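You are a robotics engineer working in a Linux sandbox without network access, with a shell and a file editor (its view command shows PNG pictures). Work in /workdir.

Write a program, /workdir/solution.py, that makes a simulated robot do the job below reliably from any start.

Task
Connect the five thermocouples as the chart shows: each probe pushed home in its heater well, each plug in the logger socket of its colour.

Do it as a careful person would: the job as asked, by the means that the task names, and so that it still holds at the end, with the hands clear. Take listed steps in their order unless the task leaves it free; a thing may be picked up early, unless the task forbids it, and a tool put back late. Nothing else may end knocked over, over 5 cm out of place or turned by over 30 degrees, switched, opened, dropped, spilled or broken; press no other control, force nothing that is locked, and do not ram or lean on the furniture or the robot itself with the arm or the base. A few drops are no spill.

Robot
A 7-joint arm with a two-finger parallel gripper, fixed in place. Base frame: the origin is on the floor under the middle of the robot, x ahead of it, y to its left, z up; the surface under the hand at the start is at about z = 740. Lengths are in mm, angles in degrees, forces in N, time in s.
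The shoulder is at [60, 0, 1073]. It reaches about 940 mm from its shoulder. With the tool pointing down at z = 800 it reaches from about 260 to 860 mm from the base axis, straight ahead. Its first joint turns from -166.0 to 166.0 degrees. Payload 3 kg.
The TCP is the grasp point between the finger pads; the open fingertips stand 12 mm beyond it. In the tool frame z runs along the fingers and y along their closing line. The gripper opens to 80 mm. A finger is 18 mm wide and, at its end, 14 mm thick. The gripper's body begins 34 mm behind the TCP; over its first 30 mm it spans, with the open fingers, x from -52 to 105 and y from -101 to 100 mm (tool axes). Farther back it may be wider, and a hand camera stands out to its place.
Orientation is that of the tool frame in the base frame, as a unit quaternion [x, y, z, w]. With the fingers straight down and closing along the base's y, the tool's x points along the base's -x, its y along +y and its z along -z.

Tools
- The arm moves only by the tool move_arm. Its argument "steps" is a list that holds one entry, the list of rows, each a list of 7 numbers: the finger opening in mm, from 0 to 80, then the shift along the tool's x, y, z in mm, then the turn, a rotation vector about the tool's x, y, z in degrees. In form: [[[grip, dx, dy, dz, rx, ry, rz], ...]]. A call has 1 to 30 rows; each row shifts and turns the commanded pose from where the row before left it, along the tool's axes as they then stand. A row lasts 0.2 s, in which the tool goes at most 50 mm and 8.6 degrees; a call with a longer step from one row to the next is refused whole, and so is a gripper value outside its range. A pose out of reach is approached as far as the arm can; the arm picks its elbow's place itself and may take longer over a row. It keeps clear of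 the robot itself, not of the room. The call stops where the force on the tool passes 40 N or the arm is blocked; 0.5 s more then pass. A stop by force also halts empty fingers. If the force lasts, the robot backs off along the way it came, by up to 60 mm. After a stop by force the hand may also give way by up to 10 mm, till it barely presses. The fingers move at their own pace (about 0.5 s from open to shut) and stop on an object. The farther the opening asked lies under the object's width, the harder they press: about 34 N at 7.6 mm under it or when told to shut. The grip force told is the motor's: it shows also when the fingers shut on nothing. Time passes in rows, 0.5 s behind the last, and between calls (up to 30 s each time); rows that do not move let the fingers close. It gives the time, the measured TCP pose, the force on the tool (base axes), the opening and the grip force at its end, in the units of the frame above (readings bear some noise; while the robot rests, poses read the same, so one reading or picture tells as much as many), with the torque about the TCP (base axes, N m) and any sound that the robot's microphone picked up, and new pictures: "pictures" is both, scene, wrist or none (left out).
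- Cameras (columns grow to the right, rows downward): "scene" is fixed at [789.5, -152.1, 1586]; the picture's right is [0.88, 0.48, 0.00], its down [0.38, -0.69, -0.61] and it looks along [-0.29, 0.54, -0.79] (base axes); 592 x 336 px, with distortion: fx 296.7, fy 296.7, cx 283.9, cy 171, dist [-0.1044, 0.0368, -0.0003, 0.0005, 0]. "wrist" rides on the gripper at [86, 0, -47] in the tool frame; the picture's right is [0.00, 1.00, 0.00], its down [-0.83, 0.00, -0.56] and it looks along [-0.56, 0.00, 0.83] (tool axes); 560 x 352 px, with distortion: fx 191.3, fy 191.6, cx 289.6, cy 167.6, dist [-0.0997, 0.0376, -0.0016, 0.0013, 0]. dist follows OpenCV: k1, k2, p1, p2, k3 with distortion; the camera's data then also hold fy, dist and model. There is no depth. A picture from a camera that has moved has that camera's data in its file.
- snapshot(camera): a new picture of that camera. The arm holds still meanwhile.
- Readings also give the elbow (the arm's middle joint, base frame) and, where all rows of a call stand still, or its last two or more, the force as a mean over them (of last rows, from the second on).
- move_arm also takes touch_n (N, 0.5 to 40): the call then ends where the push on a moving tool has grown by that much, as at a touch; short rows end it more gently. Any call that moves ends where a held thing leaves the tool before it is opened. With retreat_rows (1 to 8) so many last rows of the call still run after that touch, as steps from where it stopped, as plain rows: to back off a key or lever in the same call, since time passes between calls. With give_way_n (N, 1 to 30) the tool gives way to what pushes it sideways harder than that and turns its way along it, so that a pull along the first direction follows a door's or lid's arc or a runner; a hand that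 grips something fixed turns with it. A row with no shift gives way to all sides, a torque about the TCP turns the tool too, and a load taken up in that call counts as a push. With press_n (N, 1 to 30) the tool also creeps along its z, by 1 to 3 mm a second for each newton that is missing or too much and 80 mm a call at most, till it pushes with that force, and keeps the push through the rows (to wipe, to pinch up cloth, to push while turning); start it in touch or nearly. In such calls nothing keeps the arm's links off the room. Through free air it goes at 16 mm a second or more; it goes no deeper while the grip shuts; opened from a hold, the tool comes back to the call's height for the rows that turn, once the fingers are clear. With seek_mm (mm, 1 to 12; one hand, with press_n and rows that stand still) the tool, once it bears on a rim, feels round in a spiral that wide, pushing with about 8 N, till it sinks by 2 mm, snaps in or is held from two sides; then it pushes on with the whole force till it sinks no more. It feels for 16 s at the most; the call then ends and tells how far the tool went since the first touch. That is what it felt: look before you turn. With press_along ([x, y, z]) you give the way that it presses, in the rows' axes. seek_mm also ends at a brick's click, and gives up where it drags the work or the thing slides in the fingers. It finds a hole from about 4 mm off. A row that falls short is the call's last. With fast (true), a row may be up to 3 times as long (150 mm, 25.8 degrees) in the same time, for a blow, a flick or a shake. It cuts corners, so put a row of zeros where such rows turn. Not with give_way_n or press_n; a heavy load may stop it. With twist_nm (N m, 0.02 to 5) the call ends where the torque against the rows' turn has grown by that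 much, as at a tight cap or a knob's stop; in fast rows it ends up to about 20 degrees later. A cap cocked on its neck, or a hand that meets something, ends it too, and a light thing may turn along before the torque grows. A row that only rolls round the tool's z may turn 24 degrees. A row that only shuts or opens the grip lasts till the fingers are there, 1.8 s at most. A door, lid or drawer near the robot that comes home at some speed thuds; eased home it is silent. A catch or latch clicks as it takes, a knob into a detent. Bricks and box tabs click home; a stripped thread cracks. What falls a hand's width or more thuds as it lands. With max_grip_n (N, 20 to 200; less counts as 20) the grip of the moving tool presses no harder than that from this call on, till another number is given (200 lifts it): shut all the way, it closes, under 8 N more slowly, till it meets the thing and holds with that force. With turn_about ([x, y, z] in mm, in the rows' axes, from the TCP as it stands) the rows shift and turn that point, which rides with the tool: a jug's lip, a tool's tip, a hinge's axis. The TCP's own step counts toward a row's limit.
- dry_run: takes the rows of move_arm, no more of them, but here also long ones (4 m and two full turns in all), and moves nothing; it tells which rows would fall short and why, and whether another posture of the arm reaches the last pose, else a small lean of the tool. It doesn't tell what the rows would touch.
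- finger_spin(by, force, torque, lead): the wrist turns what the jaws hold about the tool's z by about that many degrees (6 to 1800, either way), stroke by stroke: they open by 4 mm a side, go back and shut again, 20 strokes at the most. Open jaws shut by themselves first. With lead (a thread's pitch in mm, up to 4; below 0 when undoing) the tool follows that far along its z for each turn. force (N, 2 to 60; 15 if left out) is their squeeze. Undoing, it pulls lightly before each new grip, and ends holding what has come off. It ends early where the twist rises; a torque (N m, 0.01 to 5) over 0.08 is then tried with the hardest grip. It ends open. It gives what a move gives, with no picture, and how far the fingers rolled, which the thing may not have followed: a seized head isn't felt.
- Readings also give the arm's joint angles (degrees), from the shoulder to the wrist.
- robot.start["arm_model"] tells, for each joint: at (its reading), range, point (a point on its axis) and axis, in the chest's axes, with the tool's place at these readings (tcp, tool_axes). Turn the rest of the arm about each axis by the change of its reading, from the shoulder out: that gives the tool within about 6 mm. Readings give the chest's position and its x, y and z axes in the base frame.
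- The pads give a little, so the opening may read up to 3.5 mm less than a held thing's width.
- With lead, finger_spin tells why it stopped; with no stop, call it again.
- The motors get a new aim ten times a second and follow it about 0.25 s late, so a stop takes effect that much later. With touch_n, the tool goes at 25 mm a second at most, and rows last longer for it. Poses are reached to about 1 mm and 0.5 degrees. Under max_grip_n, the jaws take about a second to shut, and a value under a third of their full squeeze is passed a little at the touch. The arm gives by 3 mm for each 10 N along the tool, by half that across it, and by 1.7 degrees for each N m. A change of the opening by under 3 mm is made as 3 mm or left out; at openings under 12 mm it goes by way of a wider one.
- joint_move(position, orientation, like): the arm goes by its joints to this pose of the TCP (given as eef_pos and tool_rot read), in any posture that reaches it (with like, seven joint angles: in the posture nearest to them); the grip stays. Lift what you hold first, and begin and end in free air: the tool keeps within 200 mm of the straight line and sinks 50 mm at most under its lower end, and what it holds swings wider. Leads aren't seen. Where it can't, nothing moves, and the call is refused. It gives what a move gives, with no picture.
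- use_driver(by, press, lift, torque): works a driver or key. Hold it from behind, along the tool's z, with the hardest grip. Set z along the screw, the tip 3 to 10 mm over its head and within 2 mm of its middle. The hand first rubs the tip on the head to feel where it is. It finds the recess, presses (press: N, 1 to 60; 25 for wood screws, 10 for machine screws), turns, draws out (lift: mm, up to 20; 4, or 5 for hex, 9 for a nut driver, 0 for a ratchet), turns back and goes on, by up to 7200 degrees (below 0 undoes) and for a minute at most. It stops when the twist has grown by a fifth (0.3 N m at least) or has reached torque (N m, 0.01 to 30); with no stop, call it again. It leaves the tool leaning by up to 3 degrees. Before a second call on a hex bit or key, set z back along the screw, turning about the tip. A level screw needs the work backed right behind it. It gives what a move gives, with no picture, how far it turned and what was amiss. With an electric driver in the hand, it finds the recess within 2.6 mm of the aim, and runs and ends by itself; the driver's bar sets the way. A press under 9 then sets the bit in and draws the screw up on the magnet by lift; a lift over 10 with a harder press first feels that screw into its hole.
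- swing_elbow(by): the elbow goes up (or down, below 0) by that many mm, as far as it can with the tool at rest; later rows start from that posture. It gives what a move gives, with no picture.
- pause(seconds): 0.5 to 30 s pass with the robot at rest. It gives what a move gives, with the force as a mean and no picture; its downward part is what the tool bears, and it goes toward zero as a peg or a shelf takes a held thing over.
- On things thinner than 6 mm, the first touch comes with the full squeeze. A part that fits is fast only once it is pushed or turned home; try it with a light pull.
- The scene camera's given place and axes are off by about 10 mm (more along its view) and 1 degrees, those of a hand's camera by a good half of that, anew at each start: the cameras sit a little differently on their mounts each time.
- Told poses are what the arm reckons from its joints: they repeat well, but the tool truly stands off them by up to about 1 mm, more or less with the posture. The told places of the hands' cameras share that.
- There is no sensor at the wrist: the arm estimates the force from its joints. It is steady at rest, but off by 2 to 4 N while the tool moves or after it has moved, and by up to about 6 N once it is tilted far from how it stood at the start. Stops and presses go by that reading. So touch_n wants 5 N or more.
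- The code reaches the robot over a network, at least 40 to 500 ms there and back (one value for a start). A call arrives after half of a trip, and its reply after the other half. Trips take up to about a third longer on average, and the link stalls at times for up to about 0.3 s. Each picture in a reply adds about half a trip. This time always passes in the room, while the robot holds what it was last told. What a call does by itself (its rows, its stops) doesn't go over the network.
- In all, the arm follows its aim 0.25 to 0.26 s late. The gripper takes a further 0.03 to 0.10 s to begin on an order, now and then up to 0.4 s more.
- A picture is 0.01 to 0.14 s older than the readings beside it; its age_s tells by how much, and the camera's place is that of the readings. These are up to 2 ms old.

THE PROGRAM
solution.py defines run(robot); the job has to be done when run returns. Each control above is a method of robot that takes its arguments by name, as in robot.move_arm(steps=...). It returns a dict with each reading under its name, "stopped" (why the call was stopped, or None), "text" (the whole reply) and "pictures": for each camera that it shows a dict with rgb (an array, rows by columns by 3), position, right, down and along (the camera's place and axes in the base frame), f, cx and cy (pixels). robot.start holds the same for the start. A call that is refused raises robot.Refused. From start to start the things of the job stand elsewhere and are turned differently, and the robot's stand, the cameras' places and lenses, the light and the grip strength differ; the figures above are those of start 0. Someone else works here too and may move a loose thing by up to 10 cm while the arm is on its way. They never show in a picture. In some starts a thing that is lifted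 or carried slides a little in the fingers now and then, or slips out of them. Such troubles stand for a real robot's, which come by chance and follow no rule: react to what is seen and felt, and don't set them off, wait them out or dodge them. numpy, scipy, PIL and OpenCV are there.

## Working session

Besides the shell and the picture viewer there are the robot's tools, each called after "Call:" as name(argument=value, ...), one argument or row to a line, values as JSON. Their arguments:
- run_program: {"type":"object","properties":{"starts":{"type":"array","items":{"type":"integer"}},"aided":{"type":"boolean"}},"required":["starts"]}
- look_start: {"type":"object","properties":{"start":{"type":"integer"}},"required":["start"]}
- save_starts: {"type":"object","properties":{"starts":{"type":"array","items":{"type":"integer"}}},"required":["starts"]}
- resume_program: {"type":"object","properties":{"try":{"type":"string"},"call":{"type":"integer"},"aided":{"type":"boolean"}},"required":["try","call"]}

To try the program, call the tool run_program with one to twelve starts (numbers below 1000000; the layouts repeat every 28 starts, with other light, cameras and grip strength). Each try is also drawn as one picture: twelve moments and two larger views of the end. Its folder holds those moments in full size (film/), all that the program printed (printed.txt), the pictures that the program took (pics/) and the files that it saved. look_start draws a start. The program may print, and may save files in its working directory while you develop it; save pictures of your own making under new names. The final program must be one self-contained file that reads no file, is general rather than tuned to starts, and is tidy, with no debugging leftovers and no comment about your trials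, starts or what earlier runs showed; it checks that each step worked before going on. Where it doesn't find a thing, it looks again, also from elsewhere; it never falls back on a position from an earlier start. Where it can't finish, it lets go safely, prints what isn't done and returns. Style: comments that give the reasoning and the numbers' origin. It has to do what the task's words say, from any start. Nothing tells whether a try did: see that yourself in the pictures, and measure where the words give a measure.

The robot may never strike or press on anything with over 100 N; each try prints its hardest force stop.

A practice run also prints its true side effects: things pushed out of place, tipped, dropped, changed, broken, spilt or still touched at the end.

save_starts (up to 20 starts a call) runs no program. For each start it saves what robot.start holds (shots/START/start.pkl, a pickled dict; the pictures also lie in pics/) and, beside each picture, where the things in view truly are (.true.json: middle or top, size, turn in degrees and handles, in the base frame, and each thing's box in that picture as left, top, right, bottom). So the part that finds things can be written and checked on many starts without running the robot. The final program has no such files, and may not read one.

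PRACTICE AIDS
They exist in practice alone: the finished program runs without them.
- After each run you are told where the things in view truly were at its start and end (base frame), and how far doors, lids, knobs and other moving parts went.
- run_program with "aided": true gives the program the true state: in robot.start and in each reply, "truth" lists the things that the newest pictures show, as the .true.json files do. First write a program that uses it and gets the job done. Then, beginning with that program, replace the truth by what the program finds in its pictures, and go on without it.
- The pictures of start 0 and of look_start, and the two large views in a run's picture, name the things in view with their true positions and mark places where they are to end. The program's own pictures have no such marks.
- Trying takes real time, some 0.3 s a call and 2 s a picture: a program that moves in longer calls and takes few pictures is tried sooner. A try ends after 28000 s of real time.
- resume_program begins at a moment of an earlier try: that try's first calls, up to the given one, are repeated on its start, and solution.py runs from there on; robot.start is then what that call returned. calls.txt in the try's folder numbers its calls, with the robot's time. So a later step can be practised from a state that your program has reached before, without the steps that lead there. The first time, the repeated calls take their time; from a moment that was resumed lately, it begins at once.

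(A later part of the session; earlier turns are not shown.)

View /workdir/v/a.png

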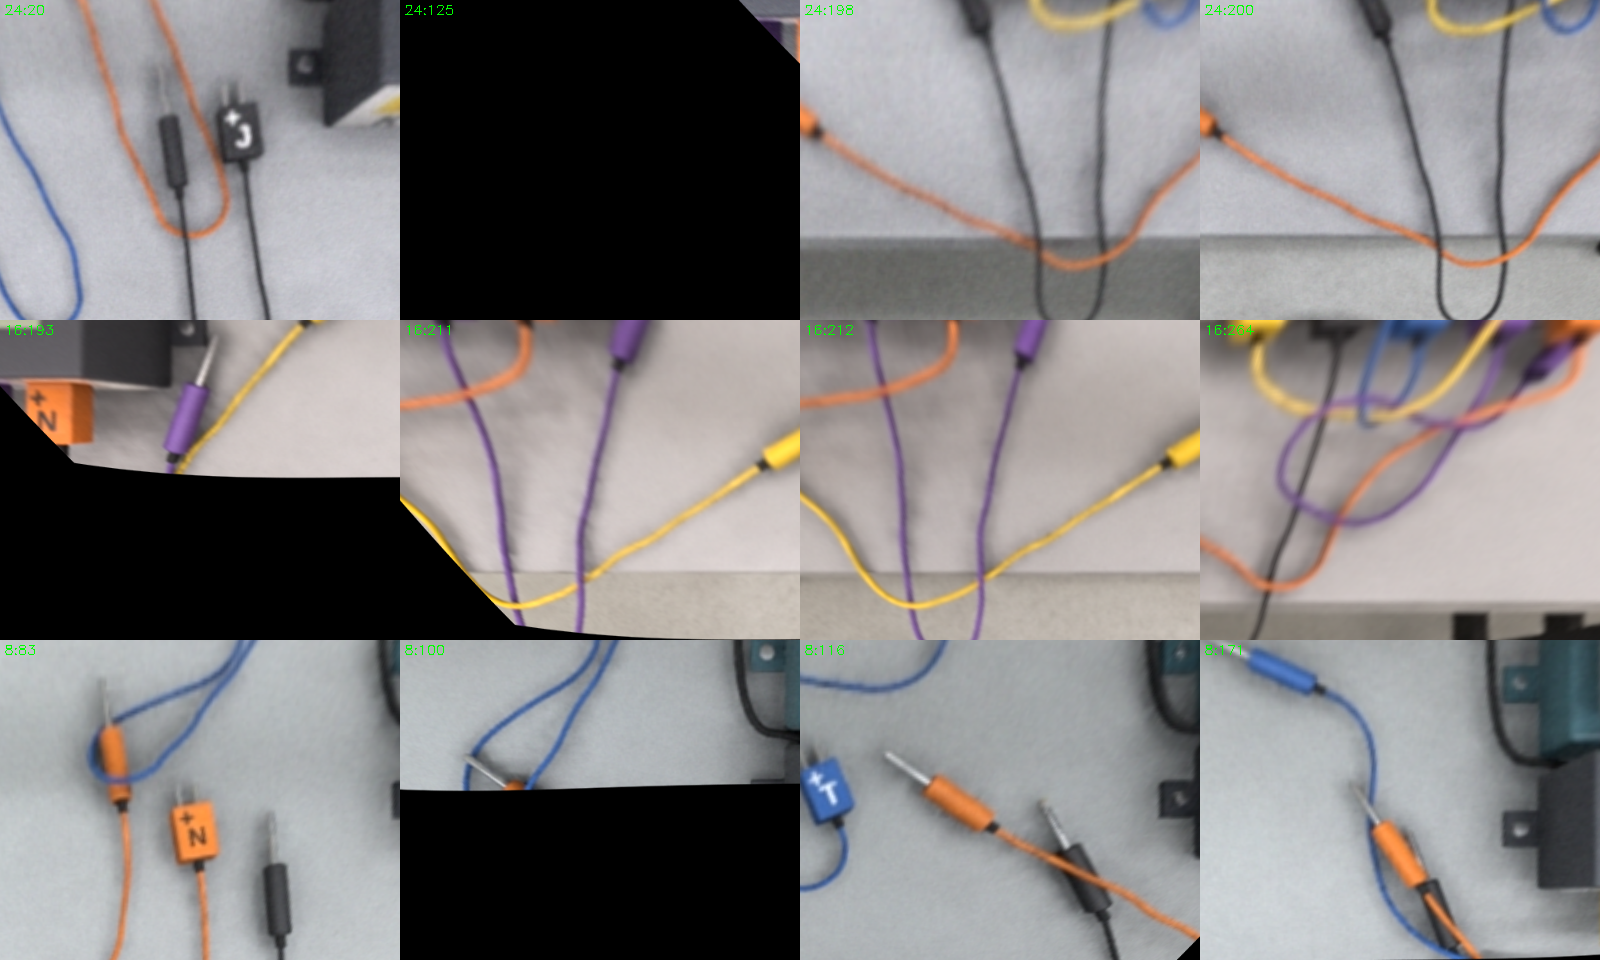

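```bash
cd /workdir && wc -l src/*.py && cat src/00_head.py src/10_camera.py src/20_arm.py
```

```text
  143 src/00_head.py
  109 src/10_camera.py
  113 src/20_arm.py
  270 src/30_bench.py
   88 src/35_room.py
  352 src/40_leads.py
  288 src/50_plan.py
  453 src/60_job.py
 1816 total
"""Connect five thermocouples: plugs into the logger, probes into the heater.

Lengths are in mm, angles in degrees, forces in N.
"""
import itertools

import cv2
import numpy as np
from scipy.optimize import least_squares, linear_sum_assignment
from scipy.spatial import cKDTree
from scipy.spatial.transform import Rotation

UP = np.array([0.0, 0.0, 1.0])

# From the robot's description.
TABLE_Z = 740.0
SHOULDER = np.array([60.0, 0.0, 1073.0])
CAMERA_IN_TOOL = np.array([86.0, 0.0, -47.0])
FINGER_TIP = 12.0          # the fingertips stand this far beyond the TCP
FINGER_HALF_WIDTH = 9.0

# Sizes of the equipment, triangulated from hand-camera pictures.
LOGGER_SIZE = (77.0, 256.0, 58.0)      # depth, width, height
SOCKET_PITCH, SOCKET_HEIGHT, PIN_GAP = 47.0, 36.0, 11.1
WELL_PITCH, WELL_HEIGHT = 42.0, 88.3
WELLS_BEHIND_FACE = 136.0              # only centres the search for the wells
TABLE_EDGE = -180.0                    # the bench top ends this far before the logger
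CHART_TILT = 28.0
CHART_ROWS = 211.0 - 39.5 * np.arange(5)          # up the board from its foot
CHART_LEAD, CHART_DIGIT, CHART_SOCKET = -143.0, -25.0, 119.0   # columns

# Hues of the lead colours once the grey bench is made neutral.
HUES = {"yellow": 48.0, "orange": 23.0, "blue": 214.0, "purple": 271.0}
HUE_RANGES = {"yellow": 13.0, "orange": 13.0, "blue": 17.0, "purple": 28.0}
SATURATIONS = {"yellow": 0.55, "orange": 0.55, "blue": 0.48, "purple": 0.36}
COLOURS = ("black",) + tuple(HUES)
MIN_MATCH = 0.5            # true outlines score 0.5 to 0.9
MIN_IMPRINT = 0.62         # a plug's print, read the right way round, scores more


class Trouble(Exception):
    """A step did not work; the caller looks again and tries another way."""


# ---------------------------------------------------------------- geometry

def unit(v):
    return np.asarray(v, float) / (np.linalg.norm(v) + 1e-12)


def level(azimuth):
    """Horizontal unit vector."""
    a = np.radians(azimuth)
    return np.array([np.cos(a), np.sin(a), 0.0])


def azimuth_of(v):
    return float(np.degrees(np.arctan2(v[1], v[0])))


def wrap(angle):
    return (angle + 180.0) % 360.0 - 180.0


def turn(rotation_vector):
    return Rotation.from_rotvec(np.radians(rotation_vector)).as_matrix()


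def turn_vector(matrix):
    return np.degrees(Rotation.from_matrix(matrix).as_rotvec())


def angle_between(a, b):
    return float(np.degrees(np.arccos(np.clip(unit(a) @ unit(b), -1, 1))))


def span(low, high, step):
    """Evenly spaced values from low to high, at most step apart."""
    return np.linspace(low, high, int(np.ceil(abs(high - low) / step - 1e-9)) + 1)


class Pose:
    """A frame: origin p, and its axes as the columns of R."""

    def __init__(self, p, R):
        self.p, self.R = np.array(p, float), np.array(R, float)

    def __matmul__(self, other):
        return Pose(self.p + self.R @ other.p, self.R @ other.R)

    def inverse(self):
        return Pose(-self.R.T @ self.p, self.R.T)

    def at(self, *local):
        return self.p + self.R @ np.array(local, float)

    def to_world(self, points):
        return np.asarray(points, float) @ self.R.T + self.p

    def to_local(self, points):
        return (np.asarray(points, float) - self.p) @ self.R

    def shifted(self, by):
        return Pose(self.p + by, self.R)

    @property
    def x(self):
        return self.R[:, 0]

    @property
    def y(self):
        return self.R[:, 1]

    @property
    def z(self):
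        return self.R[:, 2]


def upright(p, azimuth):
    """A frame with z up and x along the azimuth."""
    return Pose(p, turn(UP * azimuth))


def tool_axes(heading, lean=0.0, toward=None):
    """Fingers down and the camera looking along the heading; then the
    fingers are leaned toward an azimuth (the heading if none is given)."""
    toward = heading if toward is None else toward
    down = turn(UP * heading) @ np.diag([-1.0, 1.0, -1.0])
    return turn(level(toward - 90.0) * lean) @ down


def heading_and_lean(R):
    """Inverse of tool_axes; the lean comes as a rotation vector."""
    lean = unit(np.cross(-UP, R[:, 2])) * angle_between(-UP, R[:, 2])
    return azimuth_of(-(turn(-lean) @ R)[:, 0]), lean


def camera_pose(eye, heading, lean=0.0, toward=None):
    """The tool pose that puts the hand camera at eye."""
    R = tool_axes(heading, lean, toward)
    return Pose(eye - R @ CAMERA_IN_TOOL, R)


# ---------------------------------------------------------------- pictures

class View:
    """A picture with its camera. mount corrects the told camera pose."""

    def __init__(self, picture, mount=None, tool=None, opening=80.0):
        self.rgb = np.asarray(picture["rgb"], np.float32)
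        axes = np.array([picture[k] for k in ("right", "down", "along")], float).T
        left, _, right = np.linalg.svd(axes)
        self.told = Pose(picture["position"], left @ right)
        self.pose = self.told if mount is None else self.told @ mount
        self.focal = np.array([picture["f"], picture.get("fy", picture["f"])], float)
        self.centre = np.array([picture["cx"], picture["cy"]], float)
        self.dist = np.array(picture.get("dist", np.zeros(5)), float)
        self.tool, self.opening = tool, opening

    def normalised(self, points):
        """Pinhole coordinates; points behind the camera land far outside."""
        c = self.pose.to_local(points)
        n = np.clip(c[..., :2] / np.maximum(c[..., 2:], 1e-3), -4, 4)
        return np.where(c[..., 2:] > 1e-3, n, 4.0)

    def distorted(self, n):
        k1, k2, p1, p2, k3 = self.dist
        x, y = n[..., 0], n[..., 1]
        r2 = x * x + y * y
        radial = 1 + r2 * (k1 + r2 * (k2 + r2 * k3))
        bent = np.stack([x * radial + 2 * p1 * x * y + p2 * (r2 + 2 * x * x),
                         y * radial + 2 * p2 * x * y + p1 * (r2 + 2 * y * y)], -1)
        return bent * self.focal + self.centre

    def pixels(self, points):
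        return self.distorted(self.normalised(points))

    def sample(self, pixels, image=None):
        """Picture values at pixel positions of any shape; 0 off the picture."""
        image = self.rgb if image is None else image
        flat = np.clip(pixels, -9, 9999).reshape(-1, 2).astype(np.float32)
        count = len(flat)
        # remap takes maps of under 32767 columns, hence the folding.
        folded = np.resize(flat, (count // 512 + 1, 512, 2))
        values = cv2.remap(image, folded, None, cv2.INTER_LINEAR)
        tail = image.shape[2:]
        return values.reshape((-1,) + tail)[:count].reshape(pixels.shape[:-1] + tail)

    def at(self, points, image=None):
        return self.sample(self.pixels(points), image)


def grid(origin, across, down, xs, ys):
    """Points of a plane, laid out as a picture of len(ys) rows."""
    return origin + xs[None, :, None] * across + ys[:, None, None] * down


def hue_and_chroma(rgb):
    """Hue, and the spread of the channels. Mixing with grey keeps the hue."""
    flat = np.ascontiguousarray(rgb, np.float32).reshape(-1, 1, 3)
    hue = cv2.cvtColor(flat, cv2.COLOR_RGB2HSV)[..., 0].reshape(rgb.shape[:-1])
    return hue, rgb.max(-1) - rgb.min(-1)


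def name_colours(patches):
    """Names five white-balanced patches, each colour used once."""
    hue, chroma = hue_and_chroma(np.asarray(patches))
    strength = np.clip(chroma / 0.2, 0, 1)
    cost = np.stack([strength] + [1 - strength + np.abs(wrap(hue - h)) / 60
                                  for h in HUES.values()], 1)
    rows, columns = linear_sum_assignment(cost ** 2)
    if cost[rows, columns].max() > 0.8:
        raise Trouble("the five colours cannot be told apart")
    return [COLOURS[c] for c in columns]


def lettering(strokes, size, scale, thickness):
    """A template of white strokes, given from its middle, blurred as by the camera."""
    image = np.zeros(size, np.float32)
    middle = np.array(size[::-1]) // 2
    cv2.polylines(image, [np.int32(np.multiply(s, scale) + middle) for s in strokes], False, 1, thickness)
    return cv2.GaussianBlur(image, (0, 0), 1.5)


def best_match(image, template):
    """Normalised correlation: best score and where the template's middle lies."""
    scores = cv2.matchTemplate(np.float32(image), np.float32(template), cv2.TM_CCOEFF_NORMED)
    _, score, _, (column, row) = cv2.minMaxLoc(np.nan_to_num(scores))
    return score, (row + template.shape[0] // 2, column + template.shape[1] // 2)


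def find_hole(view, guess, across, down, radius, reach):
    """Middle of a dark round hole near guess on a plane, or None."""
    step = 0.25
    xs = span(-reach - radius - 2, reach + radius + 2, step)
    x, y = np.meshgrid(xs, xs)
    bright = view.at(grid(guess, across, down, xs, xs)).max(-1)
    blob = (cv2.GaussianBlur(bright, (0, 0), 0.6 * radius / step)
            - cv2.GaussianBlur(bright, (0, 0), radius / step))
    blob[np.hypot(x, y) > reach] = 0
    cx, cy = x.flat[blob.argmin()], y.flat[blob.argmin()]
    for _ in range(4):
        r = np.hypot(x - cx, y - cy)
        ground = np.median(bright[(r > radius + 1) & (r < radius + 2)])
        core = bright[r < 1.2].mean()
        if core >= 0.8 * ground:
            return None
        weight = np.clip(0.75 * ground + 0.25 * core - bright, 0, None) * (r < radius + 1.5)
        cx, cy = (weight * x).sum() / weight.sum(), (weight * y).sum() / weight.sum()
    return guess + cx * across + cy * down


# ---------------------------------------------------------------- the arm

def along_path(start, path, step, swing):
    """(pose, heading) from start on, at most step mm and swing degrees apart.
    A stop is a Pose, or (Pose, heading) to say which way round to turn."""
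    first, heading = start
    for stop in path:
        goal, wound = stop if isinstance(stop, tuple) else (stop, heading)
        (_, lean0), (facing, lean1) = heading_and_lean(first.R), heading_and_lean(goal.R)
        change = wound + wrap(facing - wound) - heading
        # The 1.15 covers the coupling of lean and heading.
        angle = 1.15 * np.hypot(change, np.linalg.norm(lean1 - lean0))
        count = int(np.ceil(max(np.linalg.norm(goal.p - first.p) / step, angle / swing) - 1e-6))
        for t in np.arange(1, count + 1) / max(count, 1):
            yield (Pose(first.p + t * (goal.p - first.p),
                        turn(lean0 + t * (lean1 - lean0)) @ tool_axes(heading + t * change)),
                   heading + t * change)
        first, heading = goal, heading + change


class Arm:
    """Moves along paths of poses and keeps the latest readings."""

    def __init__(self, robot):
        self.robot = robot
        self.mount = Pose(np.zeros(3), np.eye(3))
        self.grip = float(np.clip(robot.start["gripper_width"], 0, 80))
        self.heading = 0.0
        self.heard = ""
        self.take(robot.start)
        # The last joint reads 0 when the camera looks away from the shoulder.
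        turned = azimuth_of(self.pose.p - SHOULDER) - self.joints[6]
        self.heading = turned + wrap(self.heading - turned)

    def take(self, reply):
        self.reply = reply
        self.pose = Pose(reply["eef_pos"], Rotation.from_quat(reply["tool_rot"]).as_matrix())
        self.force = np.array(reply["wrist_force"], float)
        self.opening = float(reply["gripper_width"])
        self.joints = np.array(reply["joint angles"], float)
        # The heading is not wrapped: it tells which way round the wrist is wound.
        self.heading += wrap(heading_and_lean(self.pose.R)[0] - self.heading)
        self.heard += str(reply.get("heard") or "")

    @property
    def here(self):
        return self.pose, self.heading

    def rows(self, path, step, swing):
        poses = [self.pose] + [pose for pose, _ in along_path(self.here, path, step, swing)]
        steps = [a.inverse() @ b for a, b in zip(poses, poses[1:])]
        return [[float(self.grip)] + s.p.tolist() + turn_vector(s.R).tolist() for s in steps]

    def move(self, *path, step=45.0, swing=8.4, settle=0, pictures="none", **options):
        """Follows the path; returns why it was stopped, or None."""
        rows = self.rows(path, step, swing)
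        rows += [[float(self.grip)] + [0.0] * 6] * max(settle, not rows)
        # 20 rows turn by under 180 degrees, so take() can follow the winding.
        size = 20 if np.abs(np.array(rows)[:, 4:]).sum() > 150 else 30
        for first in range(0, len(rows), size):
            last = first + size >= len(rows)
            try:
                self.take(self.robot.move_arm(steps=[rows[first:first + size]],
                                              pictures=pictures if last else "none", **options))
            except self.robot.Refused as refusal:
                return f"refused: {refusal}"
            if self.reply["stopped"]:
                break
        return self.reply["stopped"]

    def can_follow(self, *path):
        for coarse in (1, 2, 3, 5, 9):
            rows = self.rows(path, 50.0 * coarse, 8.4 * coarse)
            if len(rows) <= 30:
                break
        try:
            reply = self.robot.dry_run(steps=[rows])
        except self.robot.Refused:
            return False
        return "row" not in str(reply.get("would fall short") or "")

    def repose(self, pose, heading, roll=0.0):
        """Rows let the elbow drift sideways, till the joints run into their
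        limits. This goes to a pose with the elbow up and the forearm rolled
        about as asked; it needs free air. False if the arm cannot."""
        outward = azimuth_of(pose.p - SHOULDER)
        try:
            self.take(self.robot.joint_move(
                position=pose.p.tolist(), orientation=Rotation.from_matrix(pose.R).as_quat().tolist(),
                like=[outward, 15.0, 0.0, 120.0, float(roll), 40.0, float(outward - heading - roll)]))
        except self.robot.Refused:
            return False
        self.heading = heading + wrap(self.heading - heading)
        return True

    def set_grip(self, opening, **options):
        self.grip = float(opening)
        self.move(settle=1, **options)

    def look(self, *path):
        """A hand-camera view at the path's end. Two still rows let the arm
        come to rest, as a picture is older than the pose told with it."""
        if self.move(*path, settle=2, pictures="wrist"):
            raise Trouble("the hand met something on its way to a viewpoint")
        return self.view()

    def view(self):
        picture = (self.reply.get("pictures") or {}).get("wrist")
        if picture is None:
            picture = self.robot.snapshot(camera="wrist")["pictures"]["wrist"]
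        return View(picture, self.mount, self.pose, self.opening)
```

```bash
cd /workdir && cat src/35_room.py src/40_leads.py
```

```text
# ---------------------------------------------------------------- room to move

class Box:
    """A solid between two corners in a frame."""

    def __init__(self, frame, low, high):
        low, high = np.array(low, float), np.array(high, float)
        self.pose = Pose(frame.to_world((low + high) / 2), frame.R)
        self.half = np.abs(high - low) / 2

    def distance(self, points):
        """From the surface; below 0 inside."""
        beyond = np.abs(self.pose.to_local(points)) - self.half
        return np.linalg.norm(np.maximum(beyond, 0), axis=-1) + np.minimum(beyond.max(-1), 0)

    def depth(self, eye, rays, margin=0.0):
        """How far each ray runs before it meets the box; inf if it misses."""
        start, way = self.pose.to_local(eye), rays @ self.pose.R + 1e-9
        near, far = -np.inf, np.inf
        for k in range(3):
            middle, half = -start[k] / way[..., k], (self.half[k] + margin) / np.abs(way[..., k])
            near, far = np.maximum(near, middle - half), np.minimum(far, middle + half)
        return np.where((near < far) & (far > 0), near, np.inf)


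def fixtures(bench):
    """The equipment as boxes."""
    depth, width, height = LOGGER_SIZE
    board = bench.chart @ Pose(np.zeros(3), turn([0, CHART_TILT, 0]))
    return {"logger": Box(bench.logger, (0, -width / 2, 0), (depth, width / 2, height)),
            "logger lugs": Box(bench.logger, (28, -152, 0), (54, 152, 5)),
            "cord outlet": Box(bench.logger, (depth, width / 2, 0), (depth + 42, width / 2 + 26, 8)),
            "heater base": Box(bench.heater, (-58, -129, 0), (51, 129, 42)),
            "heater lugs": Box(bench.heater, (-13, -152, 0), (13, 152, 5)),
            "heater": Box(bench.heater, (-39, -116, 0), (33, 116, WELL_HEIGHT)),
            "chart": Box(board, (-3, -215, 0), (110, 215, 305))}


def slab(xs, ys, z, step=11.0):
    return np.array([(x, y, z) for x in span(*xs, step) for y in span(*ys, step)])


def finger_points(opening):
    """The fingers in the tool frame; they thicken from 14 to 26 mm upward."""
    return np.concatenate([
        slab((-FINGER_HALF_WIDTH, FINGER_HALF_WIDTH), side * (opening / 2 + np.array([0, thick])), z, 7)
        for side in (1, -1) for z, thick in ((FINGER_TIP, 14), (3, 14), (-6, 15), (-20, 22), (-32, 26))])


# The rest of the hand in the tool frame, in slices: the described envelope,
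# filled in from scene pictures of the hand.
HAND_POINTS = np.concatenate(
    [slab((-half, half), (-102, 102), z)                                   # body
     for z, half in ((-34, 13), (-42, 20), (-56, 24), (-70, 26), (-85, 30), (-100, 32))]
    + [slab((-54, -25), (-21, 21), z) for z in (-44, -60, -75, -90)]       # cable box
    + [slab(xs, (-17, 17), z)                                              # camera
       for z, xs in ((-51, (98, 105)), (-61, (86, 110)), (-71, (72, 117)), (-88, (35, 95)))]
    + [slab((-50, 50), (-50, 50), z, 25) for z in (-125, -160, -200, -250)])   # wrist


def in_reach(pose, spare=20.0):
    """The wrist joint lies 207 mm behind the TCP and 88 mm off the tool's
    axis (from arm_model); the stretched arm gets it 715 mm from the shoulder."""
    flange = pose.at(0, 0, -207) - SHOULDER
    along = flange @ pose.z
    return 190 < np.hypot(along, np.linalg.norm(flange - along * pose.z) - 88) < 715 - spare


def winding(pose):
    """The unwrapped heading at which the last joint (-209 to 119 degrees)
    gives this pose with some room to spare, or None. A hand that leans far
    gets the missing angle from the roll of the forearm."""
    outward = azimuth_of(pose.at(0, 0, -207) - SHOULDER)
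    heading, lean = heading_and_lean(pose.R)
    beyond = wrap(heading - outward - 21) - 24
    return outward + 45 + beyond if beyond > -156 or np.linalg.norm(lean) > 40 else None


def upright_stop(place, heading):
    """The nearest (pose, heading) with the fingers down that the arm can take."""
    outward = azimuth_of(place - SHOULDER)
    heading = float(np.clip(heading, outward - 108, outward + 198))
    pose = Pose(place, tool_axes(heading))
    while not in_reach(pose) and (pose.p - SHOULDER) @ level(outward) > 400:
        pose = pose.shifted(-10 * level(outward))
    return pose, heading


# ---------------------------------------------------------------- the leads

class Shape:
    """The coloured body of a plug or probe. Its frame lies in its middle,
    with x toward the metal nose (pins or tip) and the cable at the other end."""

    def __init__(self, name, half, nose, outline):
        self.name, self.half, self.nose = name, np.array(half), nose
        self.corners = np.array(outline, float)


RELIEF, RELIEF_RADIUS, PIN_RADIUS = 8.0, 3.5, 2.0
CABLE_RADIUS, CABLE_LENGTH = 1.75, 400.0
# Sizes from hand-camera pictures; the edges are rounded by about a millimetre.
PLUG = Shape("plug", (17.0, 12.5, 6.5), 15.0,
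             [np.multiply(signs, np.array([16.2, 11.7, 5.7]) + 0.8 * face)
              for signs in itertools.product((1, -1), repeat=3) for face in np.eye(3)])
PROBE = Shape("probe", (22.5, 7.0, 7.0), 36.0,
              [(end * x, r * np.cos(a), r * np.sin(a)) for end in (1, -1)
               for x, r in ((22.5, 6.2), (21.7, 7.0)) for a in np.radians(np.arange(0, 360, 15))])

# The top of a plug bears a + and the thermocouple type that goes with its
# colour: (white or dark ink, strokes), in mm with the pins pointing up.
PLUS = [[(-9, -8), (-1, -8)], [(-5, -12), (-5, -4)]]
LETTERS = {"black": (1, [[(-1, -1), (3, -1), (3, 8), (0, 10), (-4, 8)]]),
           "orange": (-1, [[(-4, 10), (-4, 0), (4, 10), (4, 0)]]),
           "yellow": (-1, [[(-4, -1), (-4, 10)], [(3, -1), (-2, 4), (4, 10)]]),
           "blue": (1, [[(-4, -1), (4, -1)], [(0, -1), (0, 10)]]),
           "purple": (1, [[(4, -1), (-4, -1), (-4, 10), (4, 10)], [(-4, 4.5), (3, 4.5)]])}
FREE_ENOUGH = 200.0
TRACE_STEP = 5.0


class Part:
    """A plug or probe as seen. match is 1 where its outline fits perfectly;
    free is the length from its nose on that no other lead lies on."""

    def __init__(self, colour, shape, pose, match=0.0):
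        self.colour, self.shape, self.pose, self.match = colour, shape, pose, match
        self.free = FREE_ENOUGH

    @property
    def key(self):
        return self.colour, self.shape

    @property
    def covered(self):
        """A cable across a plug would ride along on it; off a probe's tip it slides."""
        return self.shape is PLUG and self.free < PLUG.nose + 2 * PLUG.half[0]

    @property
    def tilt(self):
        return angle_between(self.pose.z, UP)

    @property
    def tail(self):
        return self.pose.at(-self.shape.half[0] - RELIEF, 0, 0)

    def reversed(self):
        return Part(self.colour, self.shape, self.pose @ upright(np.zeros(3), 180), self.match)

    def box(self):
        return Box(self.pose, -self.shape.half - [RELIEF, 0, 0], self.shape.half)


class Sight:
    """One hand-camera view, sorted into how much each pixel looks like each
    lead (0 to 1; NaN where the view cannot tell)."""

    def __init__(self, view, bench):
        self.view = view
        rows, columns = view.rgb.shape[:2]
        pixels = np.dstack(np.meshgrid(np.arange(columns), np.arange(rows))).astype(float)
        flat = (pixels - view.centre) / view.focal
        for _ in range(6):
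            flat += 0.8 * (pixels - view.distorted(flat)) / view.focal
        eye, rays = view.pose.p, np.dstack([flat, np.ones((rows, columns))]) @ view.pose.R.T

        def shows(box, margin):
            return np.isfinite(box.depth(eye, rays, margin))

        on = {name: shows(box, 2.0) for name, box in fixtures(bench).items()}
        inner = view.opening / 2
        hand = shows(Box(view.tool, (-30, -104, -100), (20, 104, -34)), 1.0)
        for side in (1, -1):
            hand |= shows(Box(view.tool, (-10, side * inner, -9), (10, side * (inner + 14), 12)), 1.0)
            hand |= shows(Box(view.tool, (-10, side * (inner + 4), -34), (10, side * (inner + 27), -6)), 1.0)
        ground = bench.logger.to_local(
            eye + rays * ((eye[2] - TABLE_Z) / np.maximum(-rays[..., 2:], 1e-3)))
        near = (ground[..., 0] < 380) & (np.abs(ground[..., 1]) < 640)
        table = near & (ground[..., 0] > TABLE_EDGE) & ~hand & ~np.any(list(on.values()), 0)

        # The grey top gives the white balance and, smoothed, the local light.
        if table.mean() > 0.08:
            bench.grey = np.median(view.rgb[table], 0)
        rgb = view.rgb / bench.grey
        hue, chroma = hue_and_chroma(rgb)
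        grey, strength = rgb.mean(-1), chroma / (rgb.max(-1) + 0.15)
        bare = np.float32(table & (strength < 0.1) & (grey > 0.6))
        light = ((cv2.GaussianBlur(grey * bare, (0, 0), 14) + 1e-3)
                 / (cv2.GaussianBlur(bare, (0, 0), 14) + 1e-3))
        self.rgb = rgb
        # Black has a third of the top's brightness; shadows keep over three quarters.
        self.looks = {name: np.clip((strength - 0.07) / (SATURATIONS[name] - 0.07), 0, 1)
                      * np.clip((HUE_RANGES[name] - np.abs(wrap(hue - middle))) / 4 + 0.5, 0, 1)
                      for name, middle in HUES.items()}
        self.looks["black"] = (np.clip((0.82 - grey / light) / 0.38, 0, 1)
                               * np.clip((0.3 - strength) / 0.12, 0, 1))
        for name, image in self.looks.items():
            y = (2 - bench.socket_of[name]) * SOCKET_PITCH
            patch = Box(bench.logger, (0, y - 18, SOCKET_HEIGHT - 11), (0, y + 18, SOCKET_HEIGHT + 11))
            hidden = ~table if name == "black" else (on["chart"] & ~on["heater"]) | shows(patch, 1.5)
            image[hidden | hand] = np.nan
            self.looks[name] = np.float32(image)

    def sample(self, colour, pixels):
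        rows, columns = self.rgb.shape[:2]
        inside = ((pixels >= 0) & (pixels <= [columns - 1, rows - 1])).all(-1)
        return np.where(inside, self.view.sample(pixels, self.looks[colour]), np.nan)

    def outline(self, shape, pose):
        """Points on the body's outline (in its frame), their pixels and normals."""
        corners = self.view.pixels(pose.to_world(shape.corners))
        ring = cv2.convexHull(np.float32(corners), returnPoints=False).ravel()
        ring = np.r_[ring, ring[0]]
        sides = np.diff(corners[ring], axis=0)
        lengths = np.linalg.norm(sides, axis=1) + 1e-6
        around = np.r_[0, np.cumsum(lengths)]
        stations = (np.arange(64) + 0.5) / 64 * around[-1]
        points = np.stack([np.interp(stations, around, c) for c in shape.corners[ring].T], 1)
        side = np.searchsorted(around, stations) - 1
        normals = sides[side, ::-1] * [1, -1] / lengths[side, None]
        return points, self.view.pixels(pose.to_world(points)), normals

    def edges(self, part, reach):
        """Where the part's colour ends, within reach pixels of its outline:
        the outline's points, the edge pixels, the normals and the contrasts."""
        points, pixels, normals = self.outline(part.shape, part.pose)
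        offsets = np.arange(-reach - 2.5, reach + 2.6, 0.5)
        profile = self.sample(part.colour, pixels[:, None] + offsets[:, None] * normals[:, None])
        windows = np.lib.stride_tricks.sliding_window_view(profile, 11, axis=1)
        steps = (windows * np.repeat([0.25, 0, -0.25], [4, 3, 4])).sum(-1)
        best = np.nan_to_num(steps - 0.03 * np.abs(offsets[5:-5]), nan=-9).argmax(1)
        each = np.arange(len(best))
        falls = np.clip(-np.diff(windows[each, best], axis=1), 0, None) ** 2 + 1e-6
        shift = offsets[5 + best] + falls @ np.arange(-2.25, 2.5, 0.5) / falls.sum(1)
        known = np.isfinite(steps[:, steps.shape[1] // 2])
        return (points[known], (pixels + shift[:, None] * normals)[known], normals[known],
                np.clip(steps[each, best][known], 0, 1))

    def probe_out(self, seat):
        """How far a probe stands out of its well, by the top of its handle
        seen from the side; None if it is not there. Its colour is sampled on
        the spot, as it may be in the hand's shadow."""
        pose, (length, radius, _) = seat.pose, PROBE.half
        xs, ys = span(-13, 13, 0.25), span(-length - 12, 12, 0.25)
        rgb = self.view.at(grid(pose.p, unit(np.cross(pose.x, pose.p - self.view.pose.p)), pose.x, xs, ys), self.rgb)
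        own = np.median(rgb[abs(ys) < 12][:, abs(xs) < 4], (0, 1))
        unlike = np.clip(np.linalg.norm(np.log((rgb + 0.17) / (own + 0.17)), axis=-1), 0, 1)
        x, y = np.meshgrid(span(-10, 10, 0.25), span(-4, 12, 0.25))
        body = (abs(x) < radius) & (y > 0) | (abs(x) < RELIEF_RADIUS) & (seat.colour == "black")
        score, (row, _) = best_match(unlike[ys < -7], cv2.GaussianBlur(np.float32(~body), (0, 0), 2))
        # The rounded edge makes the top look a millimetre lower than it is.
        return float(y.mean() - ys[row] - length + 1) if score > 0.6 and own.min() < 0.55 else None


def fit_part(sights, guess, slack, reaches):
    """Moves a part till its outline lies on the edges seen. slack is how far
    the guess may be off along and about its own axes."""
    slack = np.array(slack, float)
    part, v = Part(guess.colour, guess.shape, guess.pose), np.zeros(6)

    def moved(v):
        return guess.pose @ Pose(v[:3], turn(v[3:]))

    for reach in reaches:
        found = [(sight.view, *sight.edges(part, reach)) for sight in sights]

        def misfit(v):
            pose = moved(v)
            return np.concatenate([((view.pixels(pose.to_world(points)) - edge) * normals).sum(1)
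                                   for view, points, edge, normals, _ in found])

        contrast = np.concatenate([f[-1] for f in found])
        for _ in range(3):
            errors = misfit(v)
            slopes = np.stack([(misfit(v + 0.01 * d) - errors) / 0.01 for d in np.eye(6)], 1)
            weights = contrast ** 2 / (1 + (errors / (0.25 * reach + 0.2)) ** 2)
            v = v - np.linalg.solve(slopes.T * weights @ slopes + np.diag(slack ** -2),
                                    slopes.T @ (weights * errors) + v / slack ** 2)
        part.pose = moved(v)
    contrast = np.concatenate([sight.edges(part, 0.5)[-1] for sight in sights])
    # An outline that is mostly hidden proves little.
    part.match = float(contrast.sum() / max(len(contrast), 32 * min(len(sights), 3)))
    return part


class Scene:
    """The leads as several views taken together show them."""

    def __init__(self, sights, bench):
        self.sights, self.bench = sights, bench

    def looks(self, colour, points, unknown=0.0, beside=None):
        """How much the points look like a lead in all views that show them
        (beside a box, if one is given). One view tells no depth, so above the
        table it takes two."""
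        values = np.array([s.sample(colour, s.view.pixels(points)) for s in self.sights])
        if beside is not None:
            eyes = [s.view.pose.p for s in self.sights]
            values[np.isfinite([beside.depth(eye, points - eye, 2.0) for eye in eyes])] = np.nan
        count = np.isfinite(values).sum(0)
        mean = np.nansum(np.sqrt(np.abs(values)), 0) / np.maximum(count, 1)
        return np.where(count > (points[..., 2] > TABLE_Z + 9), mean ** 2, unknown)

    def spots(self, colour, shape, height):
        """Poses of the most likely bodies lying level at this height."""
        step, logger = 2.0, self.bench.logger
        plane = grid(logger.at(0, 0, height), logger.x, logger.y,
                     span(TABLE_EDGE - 20, 330, step), span(-620, 620, step))
        seen = np.float32(self.looks(colour, plane))
        x, y = np.meshgrid(*[step * np.arange(-16, 17)] * 2)
        yaws, scores = np.arange(0, 180, 10), []
        for yaw in yaws:
            c, s, _ = level(yaw)
            beyond = np.maximum(abs(c * x + s * y) - shape.half[0], abs(c * y - s * x) - shape.half[1])
            # The middle of a plug is left out, as its letter is printed there.
            rim, around = (beyond < -0.5) & (beyond > -7.5), (beyond > 3) & (beyond < 7)
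            scores.append(cv2.filter2D(seen, -1, np.float32(rim / rim.sum() - around / around.sum())))
        scores = np.array(scores)
        for _ in range(8):
            k, row, column = np.unravel_index(scores.argmax(), scores.shape)
            if scores[k, row, column] < 0.3:
                return
            yield upright(plane[row, column], azimuth_of(logger.x) + yaws[k])
            alike = np.abs(wrap(2 * (yaws - yaws[k]))) < 90
            scores[alike[:, None, None] & (np.linalg.norm(plane - plane[row, column], axis=-1) < 18)] = 0

    def fit(self, colour, shape, pose):
        roll = 2 if shape is PLUG else 0.01
        slack = (9, 9, 6, roll, 12 if pose.p[2] > TABLE_Z + 15 else 2, 20)
        part = fit_part(self.sights, Part(colour, shape, pose), slack, (4, 3, 2, 1.5))
        # Shading biases the height by up to 2.5 mm; what is that near the table lies on it.
        flat = upright(part.pose.p * [1, 1, 0] + UP * (TABLE_Z + shape.half[2]), azimuth_of(part.pose.x))
        if abs(part.pose.p[2] - flat.p[2]) < 3 and part.tilt < 4:
            return fit_part(self.sights, Part(colour, shape, flat), (3, 3, 0.01, 0.01, 0.01, 3), (2, 1.5))
        return fit_part(self.sights, part, (3, 3, 3, 3 * roll, 15, 5), (2, 1.5))

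    def find(self, colour, shape):
        """The part on the table, else on top of the equipment, else None."""
        other = PROBE if shape is PLUG else PLUG
        for floor in (0.0, LOGGER_SIZE[2], WELL_HEIGHT, 20.0, 41.0):
            spots = list(self.spots(colour, shape, floor + shape.half[2]))
            fits = [self.fit(colour, shape, pose) for pose in spots]
            if shape is PLUG:
                read = [(self.imprint(way), way) for part in fits if part.match > 0.35
                        for way in (part, part.reversed())]
                read = [(score + way.match, way) for score, way in read if score > MIN_IMPRINT]
                if read:
                    return max(read, key=lambda pair: pair[0])[1]
                on_edge = Pose(UP * (shape.half[1] - shape.half[2]), turn([90, 0, 0]))
                fits += [self.fit(colour, shape, pose @ on_edge) for pose in spots]
            for part in sorted(fits, key=self.merit, reverse=True):
                if (self.merit(part) > MIN_MATCH and part.pose.p[2] > TABLE_Z + 2
                        and part.match > self.fit(colour, other, part.pose).match):
                    return max((part, part.reversed()), key=self.tail_evidence)
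        return None

    def merit(self, part):
        """A mains cord with its shadow has the outline of a black probe, but is
        not black all across: real bodies are, to 0.85, and cords to under 0.5."""
        stripes = grid(part.pose.p, part.pose.x, np.cross(UP, part.pose.x), span(-15, 15, 3), span(-5, 5, 2.5))
        solid = self.looks("black", stripes, 0.5).mean(1).min() / 0.85 if part.colour == "black" else 1
        return part.match * min(solid, 1)

    def prints(self, plug, play):
        """(score, mm toward the cable) of a plug's print in the two best views."""
        ink, letter = LETTERS[plug.colour]
        template = ink * lettering(PLUS + letter, (55, 39), 2, 4)
        ys = span(-13.5 - play, 13.5 + play, 0.5)
        face = grid(plug.pose.at(0, 0, PLUG.half[2]), -plug.pose.y, -plug.pose.x, span(-11, 11, 0.5), ys)
        found = sorted(best_match(s.view.at(face).mean(-1), template) for s in self.sights)
        return np.mean([(score, ys[row]) for score, (row, _) in found[-2:]], 0)

    def imprint(self, plug):
        """How well a plug's upper face shows its print where it should be."""
        return float(self.prints(plug, 1.5)[0])

    def plug_out(self, seat):
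        """How far a plug stands out of its socket, or None if it is not there.
        The strokes of LETTERS lie a millimetre behind the real print."""
        score, out = self.prints(seat, 8)
        return float(out + 1) if score > 0.45 else None

    def tail_evidence(self, part):
        """The body is the same both ways; the black strain relief and the
        cable behind it mark its back end."""
        relief = part.tail + part.pose.x * np.array([[2.0], [4.0]])
        return self.looks("black", relief, 0.4).mean() + 3 * self.follow(part, 60)[1].mean()

    def follow(self, part, length):
        """Traces the cable from a part step by step, keeping the 150 best
        smooth curves. Returns the best one and how well each point is seen."""
        step, lowest = TRACE_STEP, TABLE_Z + CABLE_RADIUS
        bends = np.radians([(a, b) for a in (-30, -16, -7, 0, 7, 16, 30) for b in (-22, -8, 0, 8, 22)])
        paths, ways = part.tail[None, None], -part.pose.x[None]
        seen, totals = np.ones((1, 1)), np.zeros(1)
        for _ in range(int(length / step)):
            left = np.cross(UP + 1e-3, ways)
            left /= np.linalg.norm(left, axis=1, keepdims=True)
            turned = (ways[:, None] + bends[:, :1] * left[:, None]
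                      + bends[:, 1:] * np.cross(ways, left)[:, None]).reshape(-1, 3)
            parent = np.repeat(np.arange(len(ways)), len(bends))
            ends = paths[parent, -1]
            turned[:, 2] = np.maximum(turned[:, 2], (lowest - ends[:, 2]) / step)
            turned /= np.linalg.norm(turned, axis=1, keepdims=True)
            ends = ends + step * turned
            looks = self.looks(part.colour, ends, 0.12)
            gain = (np.sqrt(looks) - 2.0 * (1 - (turned * ways[parent]).sum(1))
                    - 0.012 * np.minimum(ends[:, 2] - lowest, 6))
            order = np.argsort(-(totals[parent] + gain))
            cells = np.round(np.c_[ends / 1.5, turned * 4][order]) @ (41.0 ** np.arange(6))
            keep = order[np.sort(np.unique(cells, return_index=True)[1])[:150]]
            paths = np.concatenate([paths[parent[keep]], ends[keep, None]], 1)
            seen = np.c_[seen[parent[keep]], looks[keep]]
            ways, totals = turned[keep], totals[parent[keep]] + gain[keep]
        return paths[0], seen[0]

    def cable(self, part):
        """The cable from a part, up to where 40 mm of it are not seen."""
        points, seen = self.follow(part, CABLE_LENGTH - 30)
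        good = np.flatnonzero(seen > 0.2)
        gaps = np.flatnonzero(np.diff(good) > 8)
        last = good[gaps[0] if len(gaps) else -1]
        return points[:last + 1], seen[:last + 1]

    def free_length(self, part):
        """The length from the nose to the first lead that lies on top: at a
        crossing the upper colour is the one seen."""
        half, nose = part.shape.half, part.shape.nose
        xs = span(half[0] + nose, -half[0] - RELIEF, 1.0)
        ridge = part.pose.p + xs[:, None] * part.pose.x + UP * np.where(abs(xs) < half[0], half[2] + 2, 4)[:, None]
        cable, _ = self.follow(part, FREE_ENOUGH - len(xs))
        stations = span(0, len(cable) - 1, 0.2)
        line = np.r_[ridge, np.stack([np.interp(stations, np.arange(len(cable)), c) for c in cable.T], 1) + UP]
        others = {name: self.looks(name, line) for name in COLOURS if name != part.colour}
        if "black" in others:
            others["black"][:len(xs) + 3] = 0      # print, relief and shadows are dark, too
        above = np.flatnonzero(np.max(list(others.values()), 0) > self.looks(part.colour, line) + 0.3)
        return float(above[0]) if len(above) else FREE_ENOUGH
```

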